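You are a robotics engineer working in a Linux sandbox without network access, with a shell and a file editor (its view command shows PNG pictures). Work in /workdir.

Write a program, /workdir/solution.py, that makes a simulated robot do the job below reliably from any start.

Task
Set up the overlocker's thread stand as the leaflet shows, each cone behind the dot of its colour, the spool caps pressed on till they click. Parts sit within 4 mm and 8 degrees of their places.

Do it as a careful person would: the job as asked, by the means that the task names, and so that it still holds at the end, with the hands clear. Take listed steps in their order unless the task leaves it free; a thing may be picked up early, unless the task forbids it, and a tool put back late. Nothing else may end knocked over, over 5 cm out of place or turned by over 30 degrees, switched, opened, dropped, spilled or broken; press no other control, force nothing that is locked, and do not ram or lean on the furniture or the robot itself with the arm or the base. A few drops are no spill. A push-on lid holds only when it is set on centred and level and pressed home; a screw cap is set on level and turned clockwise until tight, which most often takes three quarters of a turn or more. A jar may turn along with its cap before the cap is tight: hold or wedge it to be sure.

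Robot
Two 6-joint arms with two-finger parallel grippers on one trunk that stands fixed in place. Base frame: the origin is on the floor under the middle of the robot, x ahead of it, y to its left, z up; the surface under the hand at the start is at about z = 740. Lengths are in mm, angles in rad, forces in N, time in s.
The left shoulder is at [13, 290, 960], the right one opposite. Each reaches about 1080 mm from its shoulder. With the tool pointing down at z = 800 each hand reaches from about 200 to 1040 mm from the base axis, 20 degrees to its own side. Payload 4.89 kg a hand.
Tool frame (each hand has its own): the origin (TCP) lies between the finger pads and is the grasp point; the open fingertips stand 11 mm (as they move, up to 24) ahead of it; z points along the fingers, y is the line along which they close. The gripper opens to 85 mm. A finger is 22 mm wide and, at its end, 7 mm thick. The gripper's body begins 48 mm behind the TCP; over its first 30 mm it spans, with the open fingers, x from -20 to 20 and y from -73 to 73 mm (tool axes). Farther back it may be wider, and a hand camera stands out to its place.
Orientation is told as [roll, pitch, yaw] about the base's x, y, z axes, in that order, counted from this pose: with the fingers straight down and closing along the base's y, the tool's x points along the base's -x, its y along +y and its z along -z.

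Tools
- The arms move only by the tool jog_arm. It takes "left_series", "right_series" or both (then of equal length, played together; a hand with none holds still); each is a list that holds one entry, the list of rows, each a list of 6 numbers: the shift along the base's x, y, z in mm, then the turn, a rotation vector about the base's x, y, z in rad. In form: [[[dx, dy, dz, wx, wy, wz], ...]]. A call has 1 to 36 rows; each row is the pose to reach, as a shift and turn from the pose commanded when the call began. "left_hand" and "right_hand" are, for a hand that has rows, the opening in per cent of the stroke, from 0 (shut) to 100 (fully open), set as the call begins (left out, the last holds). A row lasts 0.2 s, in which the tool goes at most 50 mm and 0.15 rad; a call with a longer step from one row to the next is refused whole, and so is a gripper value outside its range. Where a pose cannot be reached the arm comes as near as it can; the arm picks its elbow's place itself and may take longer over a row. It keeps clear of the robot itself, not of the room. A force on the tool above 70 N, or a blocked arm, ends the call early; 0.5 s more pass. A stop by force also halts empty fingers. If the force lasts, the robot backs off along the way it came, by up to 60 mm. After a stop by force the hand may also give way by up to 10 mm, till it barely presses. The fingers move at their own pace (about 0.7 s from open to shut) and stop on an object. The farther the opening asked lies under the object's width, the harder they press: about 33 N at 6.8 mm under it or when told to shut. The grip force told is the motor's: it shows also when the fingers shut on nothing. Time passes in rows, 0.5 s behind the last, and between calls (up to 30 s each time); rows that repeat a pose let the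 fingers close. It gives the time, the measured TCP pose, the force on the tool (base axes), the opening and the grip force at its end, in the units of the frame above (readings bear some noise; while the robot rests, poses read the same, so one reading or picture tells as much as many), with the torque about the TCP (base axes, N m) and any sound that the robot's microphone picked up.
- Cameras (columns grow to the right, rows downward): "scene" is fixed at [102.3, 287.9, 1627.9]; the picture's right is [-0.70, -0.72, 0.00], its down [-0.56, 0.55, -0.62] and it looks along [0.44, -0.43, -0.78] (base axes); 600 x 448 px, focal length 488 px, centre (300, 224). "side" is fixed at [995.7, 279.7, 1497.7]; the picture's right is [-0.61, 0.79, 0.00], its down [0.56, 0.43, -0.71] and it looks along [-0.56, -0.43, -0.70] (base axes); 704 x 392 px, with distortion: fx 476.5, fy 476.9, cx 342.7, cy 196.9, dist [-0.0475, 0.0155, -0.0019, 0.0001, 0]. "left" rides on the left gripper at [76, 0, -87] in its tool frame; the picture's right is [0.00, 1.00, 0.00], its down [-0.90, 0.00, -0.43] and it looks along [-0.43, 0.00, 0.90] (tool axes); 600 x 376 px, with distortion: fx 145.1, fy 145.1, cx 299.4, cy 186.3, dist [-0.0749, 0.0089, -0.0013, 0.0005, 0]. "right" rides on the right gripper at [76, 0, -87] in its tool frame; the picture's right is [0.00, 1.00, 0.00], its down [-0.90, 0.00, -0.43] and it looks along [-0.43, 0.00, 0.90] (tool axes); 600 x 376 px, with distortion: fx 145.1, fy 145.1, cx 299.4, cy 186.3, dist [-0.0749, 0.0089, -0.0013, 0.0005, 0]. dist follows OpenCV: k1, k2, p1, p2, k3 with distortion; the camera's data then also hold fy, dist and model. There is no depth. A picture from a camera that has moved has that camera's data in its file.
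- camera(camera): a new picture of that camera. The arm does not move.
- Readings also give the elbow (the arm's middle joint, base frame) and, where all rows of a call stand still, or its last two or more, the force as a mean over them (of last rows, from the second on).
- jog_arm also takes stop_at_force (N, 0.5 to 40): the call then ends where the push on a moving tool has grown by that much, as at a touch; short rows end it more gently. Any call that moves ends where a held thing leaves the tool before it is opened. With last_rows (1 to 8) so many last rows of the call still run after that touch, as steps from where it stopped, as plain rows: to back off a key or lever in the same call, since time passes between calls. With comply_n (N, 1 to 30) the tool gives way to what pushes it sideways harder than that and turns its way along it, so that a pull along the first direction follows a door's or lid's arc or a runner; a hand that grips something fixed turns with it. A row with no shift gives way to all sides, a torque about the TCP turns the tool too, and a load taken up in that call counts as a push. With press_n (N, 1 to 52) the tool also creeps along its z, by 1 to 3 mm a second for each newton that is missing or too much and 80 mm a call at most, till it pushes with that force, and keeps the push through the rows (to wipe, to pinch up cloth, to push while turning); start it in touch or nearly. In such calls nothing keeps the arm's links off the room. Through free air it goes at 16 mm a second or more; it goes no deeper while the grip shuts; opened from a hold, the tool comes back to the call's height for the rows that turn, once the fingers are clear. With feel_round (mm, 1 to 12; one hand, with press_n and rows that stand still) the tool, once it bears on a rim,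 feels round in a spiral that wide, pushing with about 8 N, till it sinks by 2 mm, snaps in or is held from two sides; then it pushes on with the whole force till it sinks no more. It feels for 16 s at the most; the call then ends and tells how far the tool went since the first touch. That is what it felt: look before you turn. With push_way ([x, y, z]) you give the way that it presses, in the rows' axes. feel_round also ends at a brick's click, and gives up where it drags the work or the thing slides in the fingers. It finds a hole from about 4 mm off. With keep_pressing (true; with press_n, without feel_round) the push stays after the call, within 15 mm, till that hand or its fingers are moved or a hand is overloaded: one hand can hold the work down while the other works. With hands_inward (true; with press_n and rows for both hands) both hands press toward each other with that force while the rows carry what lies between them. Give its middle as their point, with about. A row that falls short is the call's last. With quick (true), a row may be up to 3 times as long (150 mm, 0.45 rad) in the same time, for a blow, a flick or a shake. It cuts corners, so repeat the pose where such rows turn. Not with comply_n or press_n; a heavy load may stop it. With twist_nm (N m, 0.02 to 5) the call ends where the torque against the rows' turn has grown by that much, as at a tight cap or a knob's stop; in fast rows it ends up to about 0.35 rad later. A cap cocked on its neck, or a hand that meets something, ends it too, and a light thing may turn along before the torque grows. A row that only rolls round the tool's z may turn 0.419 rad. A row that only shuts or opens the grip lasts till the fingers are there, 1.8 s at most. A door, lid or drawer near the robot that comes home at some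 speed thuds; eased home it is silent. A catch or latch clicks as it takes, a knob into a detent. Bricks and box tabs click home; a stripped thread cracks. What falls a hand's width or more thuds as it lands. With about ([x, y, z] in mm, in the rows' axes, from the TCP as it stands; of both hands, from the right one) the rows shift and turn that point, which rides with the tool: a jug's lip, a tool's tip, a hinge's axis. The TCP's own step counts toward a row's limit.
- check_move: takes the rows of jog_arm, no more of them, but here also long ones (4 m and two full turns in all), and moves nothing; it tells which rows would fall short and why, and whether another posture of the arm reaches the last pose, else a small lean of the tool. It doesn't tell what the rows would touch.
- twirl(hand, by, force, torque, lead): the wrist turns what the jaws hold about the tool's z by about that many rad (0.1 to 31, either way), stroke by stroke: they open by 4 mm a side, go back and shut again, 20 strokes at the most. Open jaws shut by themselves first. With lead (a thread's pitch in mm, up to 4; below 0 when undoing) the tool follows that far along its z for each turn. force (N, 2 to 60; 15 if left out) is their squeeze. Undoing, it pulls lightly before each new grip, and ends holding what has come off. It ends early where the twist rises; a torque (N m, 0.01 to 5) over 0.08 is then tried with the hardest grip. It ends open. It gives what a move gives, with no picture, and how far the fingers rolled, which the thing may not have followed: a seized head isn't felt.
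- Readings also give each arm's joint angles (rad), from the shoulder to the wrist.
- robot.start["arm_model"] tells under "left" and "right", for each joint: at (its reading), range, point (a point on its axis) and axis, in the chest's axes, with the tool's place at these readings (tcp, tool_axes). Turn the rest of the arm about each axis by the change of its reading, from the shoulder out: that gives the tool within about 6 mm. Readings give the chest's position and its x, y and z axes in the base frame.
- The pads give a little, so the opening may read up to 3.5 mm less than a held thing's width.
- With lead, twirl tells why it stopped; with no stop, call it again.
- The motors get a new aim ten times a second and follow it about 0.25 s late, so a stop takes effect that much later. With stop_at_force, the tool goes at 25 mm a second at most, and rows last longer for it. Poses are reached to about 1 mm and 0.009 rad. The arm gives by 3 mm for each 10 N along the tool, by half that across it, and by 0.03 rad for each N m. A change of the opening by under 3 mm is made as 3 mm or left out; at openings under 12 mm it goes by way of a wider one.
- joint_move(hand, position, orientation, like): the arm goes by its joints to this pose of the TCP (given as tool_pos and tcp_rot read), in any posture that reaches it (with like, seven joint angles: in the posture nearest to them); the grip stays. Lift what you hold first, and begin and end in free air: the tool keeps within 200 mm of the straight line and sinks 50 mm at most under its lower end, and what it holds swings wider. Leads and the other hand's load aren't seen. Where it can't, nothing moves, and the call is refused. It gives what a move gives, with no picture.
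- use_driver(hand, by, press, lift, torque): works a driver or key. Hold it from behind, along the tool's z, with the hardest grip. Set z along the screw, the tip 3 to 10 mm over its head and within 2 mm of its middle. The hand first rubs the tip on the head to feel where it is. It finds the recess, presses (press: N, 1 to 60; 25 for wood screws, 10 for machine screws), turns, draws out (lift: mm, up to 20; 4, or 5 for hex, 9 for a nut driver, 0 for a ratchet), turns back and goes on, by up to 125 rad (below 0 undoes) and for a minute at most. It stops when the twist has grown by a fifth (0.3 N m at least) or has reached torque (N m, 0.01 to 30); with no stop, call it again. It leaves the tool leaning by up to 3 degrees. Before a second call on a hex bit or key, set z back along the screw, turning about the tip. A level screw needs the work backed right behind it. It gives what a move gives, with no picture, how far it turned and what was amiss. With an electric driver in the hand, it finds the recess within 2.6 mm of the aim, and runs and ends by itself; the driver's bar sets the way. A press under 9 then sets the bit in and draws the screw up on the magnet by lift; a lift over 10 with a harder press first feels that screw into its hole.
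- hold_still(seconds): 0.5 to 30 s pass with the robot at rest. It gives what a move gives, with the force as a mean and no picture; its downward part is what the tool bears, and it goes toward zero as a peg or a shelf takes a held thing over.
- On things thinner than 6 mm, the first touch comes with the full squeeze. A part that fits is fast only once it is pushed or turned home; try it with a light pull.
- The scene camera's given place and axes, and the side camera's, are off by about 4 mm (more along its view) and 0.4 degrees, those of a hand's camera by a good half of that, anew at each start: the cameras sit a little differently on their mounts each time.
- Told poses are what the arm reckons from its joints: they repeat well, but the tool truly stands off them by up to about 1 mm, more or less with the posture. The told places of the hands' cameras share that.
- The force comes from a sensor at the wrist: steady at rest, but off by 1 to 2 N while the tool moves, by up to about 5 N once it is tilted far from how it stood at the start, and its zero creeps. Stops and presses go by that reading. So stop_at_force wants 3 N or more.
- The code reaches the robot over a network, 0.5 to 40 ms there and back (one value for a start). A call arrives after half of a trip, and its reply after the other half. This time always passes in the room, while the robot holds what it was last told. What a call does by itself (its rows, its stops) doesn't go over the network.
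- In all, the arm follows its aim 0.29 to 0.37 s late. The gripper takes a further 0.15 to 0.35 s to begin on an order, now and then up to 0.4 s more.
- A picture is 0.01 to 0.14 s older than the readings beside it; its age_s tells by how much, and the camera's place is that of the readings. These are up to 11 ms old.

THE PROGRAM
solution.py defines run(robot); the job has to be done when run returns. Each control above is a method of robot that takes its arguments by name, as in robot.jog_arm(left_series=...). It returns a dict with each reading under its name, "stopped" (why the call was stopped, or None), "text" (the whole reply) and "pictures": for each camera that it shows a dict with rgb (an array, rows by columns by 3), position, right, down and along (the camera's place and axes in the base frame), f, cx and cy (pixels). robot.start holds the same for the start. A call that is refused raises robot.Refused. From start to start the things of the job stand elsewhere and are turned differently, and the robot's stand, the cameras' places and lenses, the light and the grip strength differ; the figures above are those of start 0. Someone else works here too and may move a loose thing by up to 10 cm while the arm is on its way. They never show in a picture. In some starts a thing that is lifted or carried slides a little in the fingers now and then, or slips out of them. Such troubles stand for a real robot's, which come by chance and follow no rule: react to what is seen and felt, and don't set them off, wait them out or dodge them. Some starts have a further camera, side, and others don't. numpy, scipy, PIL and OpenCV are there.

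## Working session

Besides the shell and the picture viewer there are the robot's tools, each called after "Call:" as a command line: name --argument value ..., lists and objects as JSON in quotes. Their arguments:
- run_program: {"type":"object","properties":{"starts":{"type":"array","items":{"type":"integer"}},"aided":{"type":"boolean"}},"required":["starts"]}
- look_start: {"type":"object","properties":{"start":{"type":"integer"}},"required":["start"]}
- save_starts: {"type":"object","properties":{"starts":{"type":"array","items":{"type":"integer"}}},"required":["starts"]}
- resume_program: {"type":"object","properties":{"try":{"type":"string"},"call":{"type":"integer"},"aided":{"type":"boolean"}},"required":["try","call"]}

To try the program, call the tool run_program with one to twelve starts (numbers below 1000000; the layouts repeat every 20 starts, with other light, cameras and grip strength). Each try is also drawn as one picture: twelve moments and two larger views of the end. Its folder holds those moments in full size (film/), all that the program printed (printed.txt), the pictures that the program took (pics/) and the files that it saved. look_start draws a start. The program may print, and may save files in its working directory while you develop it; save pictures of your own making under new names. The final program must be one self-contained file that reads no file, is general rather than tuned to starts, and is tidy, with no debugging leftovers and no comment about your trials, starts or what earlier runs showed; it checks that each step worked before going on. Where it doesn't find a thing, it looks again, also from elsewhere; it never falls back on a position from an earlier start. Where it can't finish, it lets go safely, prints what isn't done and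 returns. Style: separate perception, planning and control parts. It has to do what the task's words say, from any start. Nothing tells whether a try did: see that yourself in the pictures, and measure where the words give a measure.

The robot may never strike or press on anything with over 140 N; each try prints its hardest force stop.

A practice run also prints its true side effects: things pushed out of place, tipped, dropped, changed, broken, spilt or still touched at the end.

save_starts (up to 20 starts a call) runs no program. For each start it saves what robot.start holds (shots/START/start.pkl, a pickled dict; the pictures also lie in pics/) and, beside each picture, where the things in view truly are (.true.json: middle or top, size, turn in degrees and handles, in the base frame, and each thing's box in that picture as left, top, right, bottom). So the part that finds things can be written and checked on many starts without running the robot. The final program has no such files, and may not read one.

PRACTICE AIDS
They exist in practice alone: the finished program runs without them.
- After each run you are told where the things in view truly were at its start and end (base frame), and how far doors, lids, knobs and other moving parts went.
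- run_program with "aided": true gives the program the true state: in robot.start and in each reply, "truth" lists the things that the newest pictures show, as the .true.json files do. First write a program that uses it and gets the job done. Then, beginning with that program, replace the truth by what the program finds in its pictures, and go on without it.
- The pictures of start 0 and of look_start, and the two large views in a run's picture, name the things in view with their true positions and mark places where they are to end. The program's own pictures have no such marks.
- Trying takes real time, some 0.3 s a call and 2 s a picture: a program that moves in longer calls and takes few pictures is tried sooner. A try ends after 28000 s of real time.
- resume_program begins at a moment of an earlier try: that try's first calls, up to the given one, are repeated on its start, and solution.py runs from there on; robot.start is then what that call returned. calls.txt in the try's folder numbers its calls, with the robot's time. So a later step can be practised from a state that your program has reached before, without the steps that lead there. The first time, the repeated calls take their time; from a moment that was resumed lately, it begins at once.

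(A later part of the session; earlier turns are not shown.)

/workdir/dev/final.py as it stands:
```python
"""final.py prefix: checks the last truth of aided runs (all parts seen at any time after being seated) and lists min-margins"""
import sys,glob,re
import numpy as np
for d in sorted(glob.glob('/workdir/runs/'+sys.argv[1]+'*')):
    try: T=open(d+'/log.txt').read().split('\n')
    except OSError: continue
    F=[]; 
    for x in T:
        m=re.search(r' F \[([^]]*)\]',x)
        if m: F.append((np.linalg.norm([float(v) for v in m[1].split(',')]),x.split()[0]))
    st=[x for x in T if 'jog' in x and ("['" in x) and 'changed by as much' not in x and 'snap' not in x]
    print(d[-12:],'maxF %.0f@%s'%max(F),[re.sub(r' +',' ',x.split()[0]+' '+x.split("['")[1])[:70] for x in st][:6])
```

```bash
cd /workdir && sed -n 1,330p src/f_job.py
```

```text
# ======================================================================================
# Job
# ======================================================================================

ATTEMPTS = 14       # at one step
OVER_CONES, OVER_ALL = 66, 155  # heights above the mat
SETBACKS = (Mishap, ValueError, LookupError)    # the latter two: a fit to a picture broke down
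TOUCH = 6           # the force that counts as a touch
# Where a part is tried, across and along the jaws, if it does not go in where it is aimed.
TAPS = ([(0, 0)],
        [(0, 0), (1.6, 0), (-1.6, 0), (0.8, 1.4), (-0.8, -1.4), (-0.8, 1.4), (0.8, -1.4)],
        [(3.2, 0), (-3.2, 0), (2.4, 1.4), (-2.4, -1.4), (2.4, -1.4), (-2.4, 1.4), (0, 2.8), (0, -2.8)],
        [(0, 0), (4.8, 0), (-4.8, 0), (4, 1.4), (-4, -1.4), (4, -1.4), (-4, 1.4), (6.4, 0), (-6.4, 0)])


@dataclass(eq=False)
class Step:
    """One part's way onto the stand."""
    shape: Shape
    seat: Pose              # on the base
    entry: float            # how far it slides in or on
    needs: object = None    # the step whose part it goes on
    done: bool = False

    def __str__(self):
        return f"{self.shape.name} at {self.seat.p[1]:+.0f} mm along the base"


def steps_for(base, dots):
    """The leaflet's steps; each row is filled from the end that is far from its parts."""
    foot = BASE_HEIGHT - HOLE_DEPTH
    top = foot + SPINDLE.height
    layers = [([SPINDLE] * 4, foot, HOLE_DEPTH, 1), ([HOLDER] * 4, BASE_HEIGHT, top - BASE_HEIGHT, -1),
              ([CONES[dot] for dot in dots], BASE_HEIGHT + 4, top - BASE_HEIGHT - 4, 1),
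              ([CAP] * 4, top - 14, 14, -1)]
    steps, below = [], [None] * 4
    for shapes, height, entry, side in layers:
        below = [Step(shape, Pose((SPINDLE_X, y, height)), entry, needs)
                 for shape, y, needs in zip(shapes, SLOTS, below)]
        steps += sorted(below, key=lambda step: side * (base.pose * step.seat).p[1])
    mast = Step(MAST, Pose((MAST_X, 0, foot)), HOLE_DEPTH)
    return [*steps, mast, Step(GUIDE, Pose((MAST_X, 0, foot + MAST.height - 16)), 16, mast)]


class Job:
    def __init__(self, robot):
        self.left, self.right = Arm(robot, "left"), Arm(robot, "right")
        self.arm = None     # the one at work; the other is parked
        self.scene = None
        self.steps = []
        self.missing = {}   # for each shape that has gone astray, where it was last

    # ---- Getting about ----

    def over_all(self):
        """The height above the mat that clears whatever may stand there, seen or not."""
        return OVER_ALL + BASE_HEIGHT * all(thing.shape is not MAST for thing in self.scene.things())

    def travel(self, pose, opening=None, floor=None):
        """Goes to the pose; the empty hand passes over the floor's height, a load only over what is there."""
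        arm, scene = self.arm, self.scene
        floor = self.over_all() if floor is None else floor
        if arm.load:
            floor = 0 if len(scene.loose) + len(scene.fitted) + 1 >= len(self.steps) else OVER_CONES
        terrain = Terrain(scene, scene.things(), scene.level + floor)
        arm.move(arm.workspace.route(arm.pose, pose, arm.body(opening), terrain, bool(arm.load)), opening)

    def look_at(self, point, distance, yaw=None, tilt=0, opening=None, aside=0, floor=None):
        arm, scene = self.arm, self.scene
        floor = floor or self.over_all()
        yaw = -arm.side * np.pi / 2 if yaw is None else yaw
        hanging = max(0, arm.load.skin()[:, 2].max() - 20) if arm.load else 0
        terrain = Terrain(scene, scene.things(), scene.level + floor + hanging)
        poses = arm.workspace.viewpoints(np.array(point), distance * Z - aside * X, yaw, tilt, terrain,
                                         round(opening or arm.gap))
        pose = next((pose for pose in poses[:8] if arm.reaches(pose)), None)
        if pose is None:
            raise OutOfReach("no viewpoint is in reach")
        self.travel(pose, opening)
        return arm.look()

    def park(self):
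        if self.arm:
            x, y, z = self.scene.home
            self.travel(Pose((np.clip(x - 50, 420, 550), y + 430 * self.arm.side, z + 300), DOWN))
            self.arm = None

    def use(self, arm):
        if arm is not self.arm:
            self.park()
            self.arm = arm

    def arms_for(self, point):
        """Both arms, the better suited first."""
        aside = point[1] - self.scene.base.pose.p[1]
        in_reach_of_both = abs(aside) < 60 and point[0] > 380
        if self.arm and (in_reach_of_both or np.linalg.norm((point - self.arm.pose.p)[:2]) < 120):
            left_first = self.arm is self.left
        else:
            left_first = aside > -60 if point[0] > 380 else point[1] > 0
        return (self.left, self.right) if left_first else (self.right, self.left)

    # ---- Getting to know the table ----

    def look_for_base(self):
        for x, y in ((520, 0), (740, 0), (380, 0), (620, 200), (620, -200)):
            views = []
            for arm in (self.left, self.right) if y >= 0 else (self.right, self.left):
                lookout = Pose((x, y + 280 * arm.side, TABLE_LEVEL + 320), DOWN)
                arm.move([arm.pose.at_height(lookout.p[2]), lookout], 85)
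                views.append(arm.look())
            found = [base for view in views if (base := find_base(view, (x + 40, y), (320, 400)))]
            if found:
                return max(found, key=lambda base: base.score)
        raise Mishap("the base was not found")

    def survey(self, arm):
        """Pictures of that arm's side of the table."""
        self.use(arm)
        x, y, z = self.scene.home
        return [self.look_at((x + ahead, y + aside * arm.side, z), 300, 0, opening=85)
                for ahead, aside in ((-120, 340), (20, 280), (-110, 120))]

    def calibrate_camera(self, arm):
        """Finds how the camera really sits, from views all round the base; gives the colours of its dots."""
        self.use(arm)
        across = -arm.side * np.pi / 2
        for _ in range(3):
            top = self.scene.base.pose.apply(BASE_HEIGHT * Z)
            floor = OVER_CONES if self.scene.rack else OVER_ALL
            views = [self.look_at(top, distance, yaw, tilt, floor=floor) for distance, yaw, tilt in (
                (270, -across, 0), (240, 0, 0.5), (240, across, 0.5), (190, across, 0))]
            base, mount = calibrate(self.scene.base, views)
            if base.score > 0.55:
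                self.scene.base, arm.mount = base, mount
                return read_dots(base, views)
            self.relocate_base()
        raise Mishap(f"the {arm.name} camera could not be calibrated")

    def relocate_base(self):
        for ahead in (0, -80, 60):
            view = self.look_at(self.scene.base.pose.p + ahead * X, 300, 0)
            if self.scene.find_pushed_base([view]):
                return
        raise Mishap("the base was not found again")

    def get_to_know_table(self):
        scene = self.scene = Scene(self.look_for_base())
        self.use(self.left)
        views = {arm: self.survey(arm) for arm in (self.right, self.left)}
        if not scene.find_rack(views[self.left]):
            scene.find_rack(views[self.right])
        for arm in (self.right, self.left):
            dots = self.calibrate_camera(arm)
            for view in views[arm]:
                view.camera = view.told * arm.mount
        scene.level = scene.base.pose.p[2]
        scene.take_stock(views[self.right] + views[self.left])
        self.steps = steps_for(scene.base, dots)

    def open_seats(self, shape):
        """The seats that a part of that shape could have fallen into."""
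        def alike(other):
            return other is shape or (other in CONES.values() and shape in CONES.values())
        return [self.scene.base.pose * step.seat for step in self.steps
                if alike(step.shape) and not step.done and (not step.needs or step.needs.done)]

    def sweeps(self, near):
        """Pictures of the table round that point, then of both its sides, each with the area they show."""
        x, y, z = self.scene.home
        near = np.array([np.clip(near[0], x - 200, x + 110), near[1], z])
        first, second = self.arms_for(near)
        self.use(first)
        yield [self.look_at(near + shift, 250, 0, opening=85) for shift in (
            (20, 70 * first.side, 0), (40, -70 * first.side, 0), (-80, 0, 0))], near[:2], (170, 220)
        for arm in (first, second):
            yield self.survey(arm), (x - 20, y + 310 * arm.side), (300, 370)

    def hunt(self, shape, near):
        """Yields matches for a part that has gone missing near the point, the likeliest first."""
        scene, doubtful = self.scene, []
        for views, middle, reach in self.sweeps(near):
            if not scene.follow_base(views):
                scene.find_pushed_base(views)
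            if shape in RODS:
                scene.find_pushed_rack(views)
            found = scene.find_strays(shape, views, middle, reach, self.open_seats(shape))
            yield from (part for part in found[:2] if part.plausible)
            doubtful += [part for part in found if not part.plausible]
        yield from best_first(doubtful)[:3]

    # ---- Picking ----

    def locate(self, shape):
        """A part of that shape; whatever has gone astray is sought first."""
        scene = self.scene
        while self.missing:
            part = self.seek(*self.missing.popitem())
            if part and part.shape is shape:
                return part
        parts = [thing for thing in scene.loose if thing.shape is shape]
        part = min(parts, default=None,     # a fallen one goes first, else the farthest
                   key=lambda part: (len(part.tries), part.pose.axis[2] > 0.8, -part.distance(scene.base)))
        part = part or self.seek(shape, scene.base.pose.p)
        if part is None:
            raise DeadEnd(f"no {shape.name} was found")
        return part

    def seek(self, shape, near):
        """Finds one more part of that shape and notes it in the scene; None if there is none."""
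        for match in self.hunt(shape, near):
            part = self.examine(match)
            if part:
                self.scene.loose.append(foot_toward(part, near) if shape is MAST else part)
                return self.scene.loose[-1]
            self.scene.phantoms.append(match)
        return None

    def views_round(self, point):
        """Close pictures of the point from several sides, as far as the arms get there."""
        views = []
        for arm in self.arms_for(point):
            self.use(arm)
            for yaw, tilt in ((0, 0.6), (-np.pi / 2, 0.6), (-np.pi / 2, 0)):
                with contextlib.suppress(Mishap):
                    views.append(self.look_at(point, 170, yaw * arm.side, tilt, 60, floor=OVER_CONES))
            if len(views) > 1:
                break
        return views

    def examine(self, match):
        """Looks at a match from several sides; gives the part if it is real."""
        scene = self.scene
        scene.loose.append(match)
        try:
            views = self.views_round(match.centre)
            part = views and scene.examine(match, views, self.open_seats(match.shape))
        finally:
            scene.loose.remove(match)
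        return part if part and part.plausible else None

    def is_seated(self, part, step):
        seat = self.scene.base.pose * step.seat
        turned = 0 if part.shape is not GUIDE else abs(wrap(part.pose.yaw - seat.yaw))
        return np.linalg.norm(part.pose.p - seat.p) < 3.5 and max(turned, part.tilt) < 0.1

    def measure(self, part, views, slack):
        """Updates the part's pose from the views, unless the newest shows that it has gone."""
        others = self.scene.things(but=part)
        seen = refine(part, views[-1:], (slack, slack, 0.7, 0.02, 0.02, 0.05), others)
        if seen.score < (0.17 if part.shape in FAINT else 0.25) or seen.distance(part) > 2 * slack:
            return False
        if part.shape is SPINDLE and part.pose.axis[2] > 0.99:
            views = views[:1]   # the nearer views show it end-on, and less exactly
        settled = max((self.scene.settle(start, views, others, self.open_seats(part.shape))
                       for start in (part, seen)), key=lambda fit: fit.score)
        unspun = turn_between(part.pose.axis, settled.pose.axis) @ part.pose.R
        part.pose = Pose(settled.pose.p, unspun) if part.shape.round else settled.pose
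        part.score = settled.score
        return part.plausible

    def forget(self, part):
        """Notes that the part is not where, or not how, it was thought to be."""
        self.scene.loose.remove(part)
        self.missing[part.shape] = part.centre

    def doubt(self, part, patience):
        """After more than so many failed grips, the part is doubted and sought anew."""
        if len(part.tries) > patience:
            self.forget(part)
            self.scene.phantoms.append(part)

    def confirm(self, part, views, slack):
        if not self.measure(part, views, slack):
            self.forget(part)
            raise Mishap(f"the {part.shape.name} is no longer there")

    def close_in(self, part):
        """Measures the part from close above, a standing mast from a little aside; gives that view."""
        rules, tall = part.shape.handling, part.shape.height * abs(part.pose.axis[2])
        yaw, aside = (0, 40) if tall > 120 else (None, 0)
        view = self.look_at(part.centre, 150 + tall / 2, yaw, 0, rules.width + rules.spare, aside, OVER_CONES)
        self.confirm(part, [view], 4)
        return view

    def prepare(self, part, step=None, near=None):
        """Closes in with an arm that can take the part to the step's seat or, failing that, to the mat.

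        Gives the plan and the close view, or twice None.
        """
        first, second = self.arms_for(part.centre)
        turns = [(first, True), (second, True)]
        if step and goes_straight(part):
            turns = [(first, False), (second, True), (first, True)]
        for arm, mat_will_do in turns:
            self.use(arm)
            with contextlib.suppress(OutOfReach):
                view = self.close_in(part)
                part.pose = facing_down(part, self.scene.base.pose)
                planner = Planner(self.scene, arm.workspace, arm.reaches, part)
                plan = step and planner.to_seat(self.scene.base.pose * step.seat, step.entry + HOVER + 10)
                if not plan and mat_will_do:
                    plan = planner.to_mat(part.centre if near is None else near)
                if plan:
                    return plan, view
        return None, None

    def pick(self, part, plan, view):
        arm, grip = self.arm, plan.grip
        part.tries += (part.pose * plan.pick,)
        tips = (part.pose * plan.pick).apply(fingertip_depth(grip.opening) * Z)
        reach = part.skin()[:, 2].max() if part.shape is not GUIDE else part.centre[2] + 10
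        hover = max(40, reach - tips[2] + 20)
        self.travel((part.pose * plan.pick).shifted(hover * Z), grip.opening, floor=0)
        views = [view, arm.look()]
        self.confirm(part, views, 1.5)
        target = part.pose * plan.pick
        if np.linalg.norm(arm.pose.turn_to(target)) > 0.2:
            self.forget(part)
            raise Mishap(f"the {part.shape.name} lies otherwise than it seemed")
        arm.aim(target.shifted(hover * Z), tolerance=0.7)
        if arm.lower(arm.pose.p[2] - target.p[2], TOUCH):
            if arm.pose.p[2] > target.p[2] + 4:
                self.doubt(part, 3)
                raise Mishap(f"the fingers met something over the {part.shape.name}")
            arm.rise(2)
        self.confirm(part, [*views, arm.look()], 1.5)
        before = arm.pose.inverse() * part.pose
```

```bash
cd /workdir && sed -n 331,600p src/f_job.py
```

```text
        if not -grip.give < arm.shut() - grip.width < 2:
            self.doubt(part, 1)
            raise Mishap(f"the jaws shut to {arm.gap:.0f} mm on the {part.shape.name}")
        self.scene.loose.remove(part)
        arm.load, arm.width = Thing(part.shape, squared(before, plan.pick.inverse())), arm.gap
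        way = part.pose.axis if part.shape in RODS and part.pose.axis[2] > 0.96 else Z
        arm.move([arm.pose.shifted(self.way_out(part) * way)], step=12)

    def way_out(self, part):
        """How far straight up the part must go to be free of whatever it stands in or on."""
        terrain = Terrain(self.scene, self.scene.things(), self.scene.level)
        return max(0, terrain.depth(part.bulk(), 2)) + 15

    # ---- Placing ----

    def hover_over(self, step, plan, picked):
        """Carries the load over its seat and measures both; gives the part's pose when seated."""
        arm, scene, confirmed = self.arm, self.scene, False
        for _ in range(4):
            spin = plan.place * plan.pick.inverse()
            tool = scene.base.pose * step.seat * spin * arm.load.pose.inverse()
            self.travel(tool.shifted((step.entry + HOVER) * Z))
            view = arm.look()
            if abs(arm.gap - arm.width) > 1.5:
                arm.load.pose = arm.pose.inverse() * arm.held().pose.shifted(-HOVER * Z)
                raise Mishap(f"the {step.shape.name} has shifted in the fingers")
            seen = measure_load(view, Thing(step.shape, arm.pose * picked), scene.things())
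            arm.load.pose = arm.pose.inverse() * seen.pose
            if scene.follow_base([view], seen) or confirmed:
                return scene.base.pose * step.seat * spin
            before = scene.base.centre
            self.relocate_base()
            confirmed = np.linalg.norm(scene.base.centre - before) < 2
        raise Mishap("the base does not stay put")

    def insert(self, step, plan):
        """Lowers the load into its seat, feeling round for it if need be."""
        arm, picked = self.arm, self.arm.load.pose
        for taps in TAPS:
            seated = self.hover_over(step, plan, picked)
            tool = seated * arm.load.pose.inverse()
            along = unit(tool.R[:, 1] * [1, 1, 0])
            for a, b in taps:
                offset = a * np.cross(along, Z) + b * along
                arm.aim(tool.shifted(offset + (step.entry + 10) * Z), arm.load.pose.p)
                if self.slide_home(step, seated.p[2]):
                    return
                arm.rise(max(5, seated.p[2] + step.entry + 10 - arm.held().pose.p[2]))
        raise DeadEnd(f"the {step.shape.name} does not go into its seat")

    def slide_home(self, step, level):
        """Lowers the load, and presses a cap; tells whether it went in or on."""
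        arm = self.arm

        def short():
            return arm.held().pose.p[2] - level

        arm.lower(short() + 10, TOUCH)
        if short() > step.entry - 7:
            return False
        if step.shape is CAP:
            for force in (25, 35):
                if not arm.snapped:
                    arm.lower(force * 0.7, force, step=1)
            return arm.snapped
        if short() > 4:
            arm.lower(short() + 6, 2 * TOUCH, step=3)
        return True

    def let_go(self, opening, top):
        """Opens the jaws and lifts them over that height."""
        arm = self.arm
        arm.open(opening)
        arm.rise(max(20, top + 45 - arm.pose.p[2]))

    def set_down(self, hold, spot, opening):
        arm = self.arm
        tool = spot * hold
        sag = max(0, spot.apply(arm.load.shape.skin)[:, 2].min() - tool.apply(arm.load.skin())[:, 2].min())
        self.travel(tool.shifted((25 + sag) * Z))
        arm.lower(35 + sag, TOUCH / 2, step=3)
        part = arm.held()
        self.let_go(opening, part.skin()[:, 2].max())
        settled = part if part.shape in RODS else self.examine(part)    # it may have tipped over
        if settled:
            self.scene.loose.append(settled)
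        else:
            self.missing[part.shape] = part.centre

    def check_seated(self, step):
        """Whether the part shows in its seat, from where the hand is or from another side."""
        scene = self.scene
        for second_look in (False, True):
            seat = scene.base.pose * step.seat
            view = self.look_at(seat.p + 60 * Z, 200, 0, floor=OVER_CONES) if second_look else self.arm.look()
            part = refine(Thing(step.shape, seat), [view], (1, 1, 1.5, 0.01, 0.01, 0.02), scene.things())
            if part.score > PLAUSIBLE and self.is_seated(part, step):
                return True
        return False

    # ---- The steps ----

    def make_room(self, part):
        """Frees a part that no grip suits: a twin goes first, a neighbour is taken away, or it is pushed."""
        part.tries += (None,)
        if any(other.shape is part.shape and not other.tries for other in self.scene.loose):
            return
        for other in self.in_the_way(part):
            away = part.centre + 200 * unit((other.centre - part.centre) * [1, 1, 0])
            plan, view = self.prepare(other, near=away)
            if plan:
                self.pick(other, plan, view)
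                self.set_down(plan.place, plan.spot, plan.grip.opening)
                return
        self.shove(part)

    def in_the_way(self, part):
        """The part's loose neighbours, the nearest first, if it could be gripped without them."""
        neighbours = [other for other in self.scene.loose if other is not part and part.gap_to(other) < 90
                      and not (other.shape in RODS and other.pose.axis[2] > 0.95)]
        cleared = copy.copy(self.scene)
        cleared.loose = [thing for thing in self.scene.loose if thing not in neighbours]
        if neighbours and any(Planner(cleared, arm.workspace, lambda *_: True, part).to_mat(part.centre)
                              for arm in (self.left, self.right)):
            return sorted(neighbours, key=part.gap_to)
        return []

    def shove(self, part):
        """Pushes the part into the open with shut fingers."""
        for arm in self.arms_for(part.centre):
            self.use(arm)
            plan = Planner(self.scene, arm.workspace, arm.reaches, part).shove()
            if plan:
                start, shift = plan
                hover = np.ptp(part.skin()[:, 2]) + 25
                self.travel(start.shifted(hover * Z), 0, floor=0)
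                arm.aim(start.shifted(hover * Z), tolerance=0.7)
                self.forget(part)
                if arm.lower(hover, TOUCH):
                    arm.rise(2)
                arm.feel(shift, TOUCH)
                arm.move([arm.pose.shifted(-5 * unit(shift))])
                arm.rise(hover)
                self.missing[part.shape] = arm.pose.p
                return
        self.forget(part)
        raise DeadEnd(f"no grip suits the {part.shape.name}")

    def attempt(self, step):
        """Takes a part to its seat, or at least a stage toward that; tells whether it is seated."""
        scene = self.scene
        part = self.locate(step.shape)
        if self.is_seated(part, step) and step.shape is not CAP:
            scene.loose.remove(part)
            return True
        plan, view = self.prepare(part, step)
        if plan is None:
            self.make_room(part)
            return False
        arm = self.arm
        self.pick(part, plan, view)
        if plan.spot:
            self.set_down(plan.place, plan.spot, plan.grip.opening)
            return False
        arm.snapped = False
        try:
            self.insert(step, plan)
        except Dropped:
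            if not (arm.snapped and step.shape is CAP):
                raise
        except Mishap:
            self.put_aside(plan)
            raise
        seat = scene.base.pose * step.seat
        self.let_go(plan.grip.opening, seat.p[2] + max(step.shape.height, step.entry))
        if arm.snapped if step.shape is CAP else self.check_seated(step):
            return True
        self.missing[step.shape] = seat.p
        raise Mishap(f"the {step.shape.name} does not show in its seat")

    def put_aside(self, plan):
        arm, rules = self.arm, self.arm.load.shape.handling
        arm.rise(self.way_out(arm.held()))
        planner = Planner(self.scene, arm.workspace, arm.reaches, arm.held())
        landing = planner.landing(plan.grip, (rules.rights or rules.rests)[0], arm.pose.p)
        if landing:
            self.set_down(*landing, plan.grip.opening)

    def free_hand(self):
        """Lowers what the hand still holds till it touches, lets go and lifts the hand."""
        arm = self.arm
        if arm is None:
            return
        if arm.load:
            arm.lower(170, TOUCH)
        arm.open(min(85, arm.gap + 22) if arm.gap > 5 else 45)
        arm.rise(max(10, self.scene.level + 150 - arm.pose.p[2]))

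    def recover(self, mishap):
        """Notes what has gone astray and frees the hand."""
        arm = self.arm
        if isinstance(mishap, Dropped):
            self.missing[mishap.shape] = arm.pose.p
        elif arm and arm.load:
            self.missing[arm.load.shape] = arm.pose.p
        for _ in range(2):
            with contextlib.suppress(Mishap):
                return self.free_hand()

    def carry_out(self, step):
        dead_ends = 0
        for _ in range(ATTEMPTS):
            try:
                if self.attempt(step):
                    step.done = True
                    self.scene.fitted.append((step.shape, step.seat))
                    return
            except SETBACKS as mishap:
                print(f"{step}: {mishap}")
                self.recover(mishap)
                dead_ends += isinstance(mishap, DeadEnd)
                if dead_ends == 3:
                    return

    def run(self):
        try:
            self.get_to_know_table()
        except SETBACKS as mishap:
            print(f"Not done: the whole stand, because {mishap}")
            return
        # Each step gets a second chance before the guide comes over the cones.
        for step in (*self.steps[:-2] * 2, *self.steps[-2:] * 2):
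            if not step.done and (step.needs is None or step.needs.done):
                self.carry_out(step)
        with contextlib.suppress(Mishap):
            self.park()
        for step in self.steps:
            if not step.done:
                print(f"Not done: {step}")


def facing_down(part, base):
    """The part's pose, spun so that its x points downward or, if it is round and upright, as the base's."""
    axis = part.pose.axis
    if not part.shape.round and (part.shape is GUIDE or axis[2] > 0.9):
        return part.pose
    wish = base.R[:, 0] if abs(axis[2]) > 0.995 else -Z
    x = unit(wish - (wish @ axis) * axis)
    return Pose(part.pose.p, np.c_[x, np.cross(axis, x), axis])


def foot_toward(rod, point):
    """A fallen rod with two like ends, taken to have toppled away from the point."""
    nearer = np.linalg.norm((rod.top - point)[:2]) < np.linalg.norm((rod.pose.p - point)[:2])
    return end_for_end(rod) if rod.pose.axis[2] < -0.5 or (rod.pose.axis[2] < 0.5 and nearer) else rod


def squared(measured, planned):
    """A part's pose in the tool frame once the pads have centred and aligned it."""
    pads = 12 * Z
    error = measured * planned.inverse()
    pitch = turn(Pose().turn_to(error) * Y)
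    return Pose((error.apply(pads) - pitch @ pads) * [1, 0, 1], pitch) * planned


def run(robot):
    Job(robot).run()
```

```bash
cd /workdir && cat src/e_control.py; python dev/final.py 043
```

```text
# ======================================================================================
# Control
# ======================================================================================

MOST_ROWS = 36      # in one call


class Mishap(Exception):
    """Something did not go as planned."""


class OutOfReach(Mishap):
    """The arm cannot get there."""


class DeadEnd(Mishap):
    """No picture shows the part, or there is no way to take hold of it or to fit it."""


class Dropped(Mishap):
    """The part has left the fingers."""

    def __init__(self, shape):
        super().__init__(f"the {shape.name} slipped out of the fingers")
        self.shape = shape


class Arm:
    """One arm with its gripper and camera."""

    def __init__(self, robot, name):
        self.robot, self.name = robot, name
        self.side = 1 if name == "left" else -1
        root = np.add(robot.start["arm_model"][name]["point"][0], robot.start["chest position"])
        self.workspace = Workspace(root, self.side)
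        self.mount = Pose()
        self.load = None    # the held part, with its pose in the tool frame
        self.width = 0      # of the held part
        self.snapped = False
        self._note(robot.start)

    def _note(self, reply):
        self.snapped |= "snap" in reply.get("text", "")
        if self.name + "_tool_pos" in reply:
            rotation = Rotation.from_euler("xyz", reply[self.name + "_tcp_rot"]).as_matrix()
            self.pose = Pose(reply[self.name + "_tool_pos"], rotation @ DOWN)
            self.gap = float(reply[self.name + "_finger_gap"])
        if self.load and (self.gap < self.width - 4 or "left the tool" in (reply.get("stopped") or "")):
            shape, self.load = self.load.shape, None
            raise Dropped(shape)

    def _series(self, poses):
        rows = [[*map(float, pose.p - self.pose.p), *map(float, self.pose.turn_to(pose))] for pose in poses]
        return {self.name + "_series": [rows]}

    def _jog(self, poses, opening=None, **options):
        if opening is not None:
            options[self.name + "_hand"] = float(np.clip(opening / 0.85, 0, 100))
        try:
            reply = self.robot.jog_arm(**self._series(poses), **options)
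        except self.robot.Refused as refusal:
            raise Mishap(f"a move was refused: {refusal}") from refusal
        self._note(reply)
        return reply["stopped"]

    def held(self):
        """The held part as it stands in the room."""
        return self.load and Thing(self.load.shape, self.pose * self.load.pose)

    def body(self, opening=None):
        """Points on the hand and on its load, in the tool frame."""
        skins = [hand_skin(round(gap)) for gap in (self.gap, opening) if gap is not None]
        return np.concatenate(skins + ([self.load.bulk()] if self.load else []))

    def look(self):
        reply = self.robot.camera(camera=self.name)
        self._note(reply)
        return View(reply["pictures"][self.name], self.pose, self.gap, self.mount)

    def reaches(self, pose, rise=0):
        """Whether the arm gets to the pose, to that much above it and a little to either side."""
        aside = 6 * unit((pose.p - self.workspace.root) * [1, 1, 0])
        above = pose.shifted(rise * Z)
        poses = self.workspace.between(self.pose, above, 300, 0.8)[1:]
        first = len(poses)
        poses += [above.shifted(aside), above.shifted(-aside), pose.shifted(-aside), pose.shifted(aside)]
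        try:
            text = self.robot.check_move(**self._series(poses))["text"]
        except self.robot.Refused:
            return False
        short_rows = re.findall(r"\d+", text.split("(")[0])
        return all(int(row) < first for row in short_rows) and "no clear" not in text

    def _rows(self, path, step):
        """The path from where the arm is, cut into steps that it can make."""
        rows = []
        for start, end in zip([self.pose, *path], path):
            count = max(np.linalg.norm(end.p - start.p) / step, np.linalg.norm(start.turn_to(end)) / 0.14)
            rows += [start.toward(end, share) for share in np.linspace(0, 1, int(count) + 2)[1:]]
        return rows

    def move(self, path, opening=None, step=30):
        """Goes through the poses in free air."""
        end, rest = path[-1], [*path, path[-1]]
        for _ in range(8):
            rows = self._rows(rest, step)
            stopped, rest = self._jog(rows[:MOST_ROWS], opening), rows[MOST_ROWS:]
            if stopped:
                raise Mishap(f"the {self.name} arm was stopped: {stopped}")
            if not rest:
                break
        if np.linalg.norm(self.pose.p - end.p) > 4:
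            self._jog([self.pose.toward(end, share) for share in (0.3, 0.6, 1, 1)])
        if np.linalg.norm(self.pose.p - end.p) > 8:
            raise Mishap(f"the {self.name} arm fell short")

    def rise(self, height, step=30):
        self.move([self.pose.shifted(height * Z)], step=step)

    def aim(self, pose, point=np.zeros(3), tolerance=0.5):
        """Brings a point of the tool frame exactly to where it is in that pose.

        The joints ignore very short moves, so each correction takes a run-up.
        """
        run_up = 8 * turn(self.workspace.bearing(pose) * Z) @ [0.6, 0.8, 0.4]
        for _ in range(3):
            miss = pose.apply(point) - self.pose.apply(point)
            if np.linalg.norm(miss[:2]) < tolerance and abs(miss[2]) < 3:
                return
            self.move([pose.shifted(run_up), pose.shifted(run_up), pose])

    def feel(self, shift, force, step=5.0):
        """Goes straight by the shift till the push has grown by the force; tells whether it did."""
        shares = np.linspace(0, 1, min(MOST_ROWS, int(np.linalg.norm(shift) / step) + 1) + 1)[1:]
        poses = [self.pose.shifted(share * shift) for share in shares]
        return self._jog(poses, stop_at_force=force) is not None

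    def lower(self, distance, force, step=5.0):
        return self.feel(-distance * Z, force, step)

    def open(self, opening):
        self.load = None
        self._jog([self.pose], opening)

    def shut(self):
        self._jog([self.pose], 0)
        return self.gap
043_start600 maxF 3@530.0 ['1206.8 stopped in row 1 (left hand): the held thing left the tool; the']
043_start601 maxF 5@969.8 ["2.3 head pan, tilt: [-0.131, 1.035]']", "5.3 head pan, tilt: [-0.131, 1.035]']", "9.8 head pan, tilt: [-0.131, 1.035]']", "13.4 head pan, tilt: [-0.131, 1.035]']", "16.6 head pan, tilt: [-0.131, 1.035]']", "20.2 head pan, tilt: [-0.131, 1.035]']"]
043_start602 maxF 3@915.2 []
043_start603 maxF 3@986.7 []
043_start604 maxF 3@964.4 ["937.2 the right wrist leant on something, up to 24 N', 'stops so far: ", "939.0 the right wrist leant on something, up to 81 N', 'hardest press ", "940.2 the right wrist leant on something, up to 16 N', 'heard: thud', ", "941.3 the right wrist leant on something, up to 16 N', 'hardest press ", "945.3 hardest press of base, trunk or arm so far: 80 N', 'stops so far", "948.5 hardest press of base, trunk or arm so far: 80 N', 'stops so far"]
043_start605 maxF 5@1298.2 ['1111.8 left hand out of reach, approached as far as the arm can: row 2', '1115.8 left hand out of reach, approached as far as the arm can: row 1']
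043_start606 maxF 5@540.5 ["540.5 the left forearm leant on something, up to 33 N', 'hardest press", "542.0 the left forearm leant on something, up to 80 N', 'hardest press", "543.3 the left forearm leant on something, up to 21 N', 'hardest press", "544.9 the left forearm leant on something, up to 17 N', 'hardest press", "550.9 hardest press of base, trunk or arm so far: 79 N', 'stops so far", "556.4 hardest press of base, trunk or arm so far: 79 N', 'stops so far"]
043_start607 maxF 3@1164.3 []
043_start608 maxF 3@964.1 []
043_start609 maxF 6@817.0 []
```

```bash
cd /workdir && cat dev/lg.sh; dev/lg.sh 043_start604 905 950 260; echo; dev/lg.sh 043_start606 515 551 260
```

```text
#!/bin/bash
# lg.sh run t0 t1 [width] : condensed log
awk -v a=$2 -v b=$3 '$1>=a && $1<=b' /workdir/runs/$1/log.txt | grep -v "   pic\|jog.*\] gap [0-9.]* $\|changed by as much\|follow_base True\|attempt .*True\|^[0-9.]* locate\|^[0-9.]* pick \[\|slide_home\|  ! " | sed 's/ cpu[0-9.]*//; s/  */ /g; s/\[ /[/g; s/ mm along the base//; s/, \[View[^]]*\], [0-9.]*//' | cut -c1-${4:-230}
912.0 examine -> spool cap@[553.7 -270.9 763. ] ax[-90 0 -44] s0.60 (err [-0.3 0.1 1. ] tilt 120)
912.0 set_down [P[-15.8 0. -2.1] z[83 0 56] y[0 -100 0], P[563.8 -271.2 767.9] z[-90 0 -44] y[0 -100 0], 52] -> None
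912.0 attempt [spool cap at -96] -> False
917.2 measure [spool cap@[553.7 -270.8 763. ] ax[-90 0 -44] s0.70 (err [-0.3 0.2 1. ] tilt 120)] -> True
917.2 to_seat -> None
917.2 landing -> [P[-16.7 0. 11.8] z[98 0 -20] y[0 -100 0], P[557.7 -271.2 752.2] z[-34 0 94] y[0 -100 0]]
917.2 to_mat -> Plan lean -1.37 above False w 32 give 3.5 spot P[557.7 -271.2 752.2] z[-34 0 94] y[0 -100 0]
923.4 measure [spool cap@[553.8 -270.8 763.2] ax[-90 0 -44] s0.69 (err [-0.2 0.2 1.2] tilt 120)] -> True
927.5 measure [spool cap@[553.9 -270.7 763. ] ax[-90 0 -44] s0.70 (err [-0.1 0.3 1. ] tilt 120)] -> True
937.2 jog r 34 [571.3, -271.8, 913.9] [-0.002, 1.023, -0.002] F [0.3, -0.2, -0.8] gap 29.6 ['the right wrist leant on something, up to 24 N', 'stops so far: 1', 'stopped in row 31 (right hand): the arm was blocked (hand on something outside); the commanded pos
937.2 PRINT spool cap at -96: the right arm was stopped: stopped in row 31 (right hand): the arm was blocked (hand on something outside); the commanded pose is now the measured one
939.0 jog r 35 [577.4, -272.1, 906.0] [-0.002, 0.986, -0.002] F [-0.5, 0.1, -0.7] gap 29.6 ['the right wrist leant on something, up to 81 N', 'hardest press of base, trunk or arm so far: 80 N', 'stops so far: 2', 'stopped in row 6 (right hand): the arm was blo
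940.2 jog r 1 [577.7, -271.8, 906.1] [0.005, 0.986, 0.005] F [-0.5, 0.3, -0.8] gap 51.7 ['the right wrist leant on something, up to 16 N', 'heard: thud', 'hardest press of base, trunk or arm so far: 80 N', 'stops so far: 2']
941.3 jog r 2 [577.3, -272.1, 913.7] [0.007, 0.991, 0.005] F [-0.1, 0.3, -1.1] gap 51.7 ['the right wrist leant on something, up to 16 N', 'hardest press of base, trunk or arm so far: 80 N', 'stops so far: 2']
945.3 jog r 16 [667.1, -341.7, 958.5] [-0.004, 0.004, -0.003] F [-0.4, 0.2, 0.1] gap 85.3 ['hardest press of base, trunk or arm so far: 80 N', 'stops so far: 2']
948.5 jog r 12 [635.7, -202.1, 929.1] [0.0, -0.304, -0.002] F [0.0, 0.1, 0.5] gap 85.3 ['hardest press of base, trunk or arm so far: 80 N', 'stops so far: 2']

520.4 measure [blue cone@[641. 45.7 778. ] ax[-98 2 21] s0.66 (err [1. 0.7 1. ] tilt 78)] -> True
520.4 to_seat -> None
520.4 landing -> [P[-10.5 -10.5 39.1] z[65 65 -38] y[71 -71 0], P[629.7 -174.7 753.5] z[-14 -14 98] y[71 -71 0]]
520.4 to_mat -> Plan lean -1.18 above False w 40 give 3.5 spot P[629.7 -174.7 753.5] z[-14 -14 98] y[71 -71 0]
525.7 measure [blue cone@[640.9 45.8 777.2] ax[-98 2 21] s0.65 (err [0.9 0.8 0.2] tilt 78)] -> True
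528.8 measure [blue cone@[641. 45.8 777. ] ax[-98 2 21] s0.67 (err [1. 0.8 0. ] tilt 78)] -> True
540.5 jog l 34 [624.5, -166.2, 820.3] [-0.274, 1.023, 1.327] F [4.1, 2.5, -0.1] gap 40.9 ['the left forearm leant on something, up to 33 N', 'hardest press of base, trunk or arm so far: 33 N']
542.0 jog l 12 [626.8, -166.8, 823.1] [-0.311, 1.023, 1.293] F [3.6, 2.3, 0.1] gap 40.9 ['the left forearm leant on something, up to 80 N', 'hardest press of base, trunk or arm so far: 79 N', 'stops so far: 1', 'stopped in row 6 (left hand): the arm was blocke
543.3 jog l 1 [626.9, -167.2, 823.6] [-0.309, 1.025, 1.295] F [3.1, 2.6, 0.1] gap 60.3 ['the left forearm leant on something, up to 21 N', 'hardest press of base, trunk or arm so far: 79 N', 'stops so far: 1']
544.9 jog l 4 [627.1, -167.2, 892.5] [-0.302, 1.024, 1.3] F [3.1, 2.7, 0.2] gap 60.3 ['the left forearm leant on something, up to 17 N', 'hardest press of base, trunk or arm so far: 79 N', 'stops so far: 1']
550.9 jog l 26 [643.8, -180.3, 926.5] [0.0, -0.597, 0.0] F [1.0, 1.3, 1.5] gap 60.3 ['hardest press of base, trunk or arm so far: 79 N', 'stops so far: 1']
```

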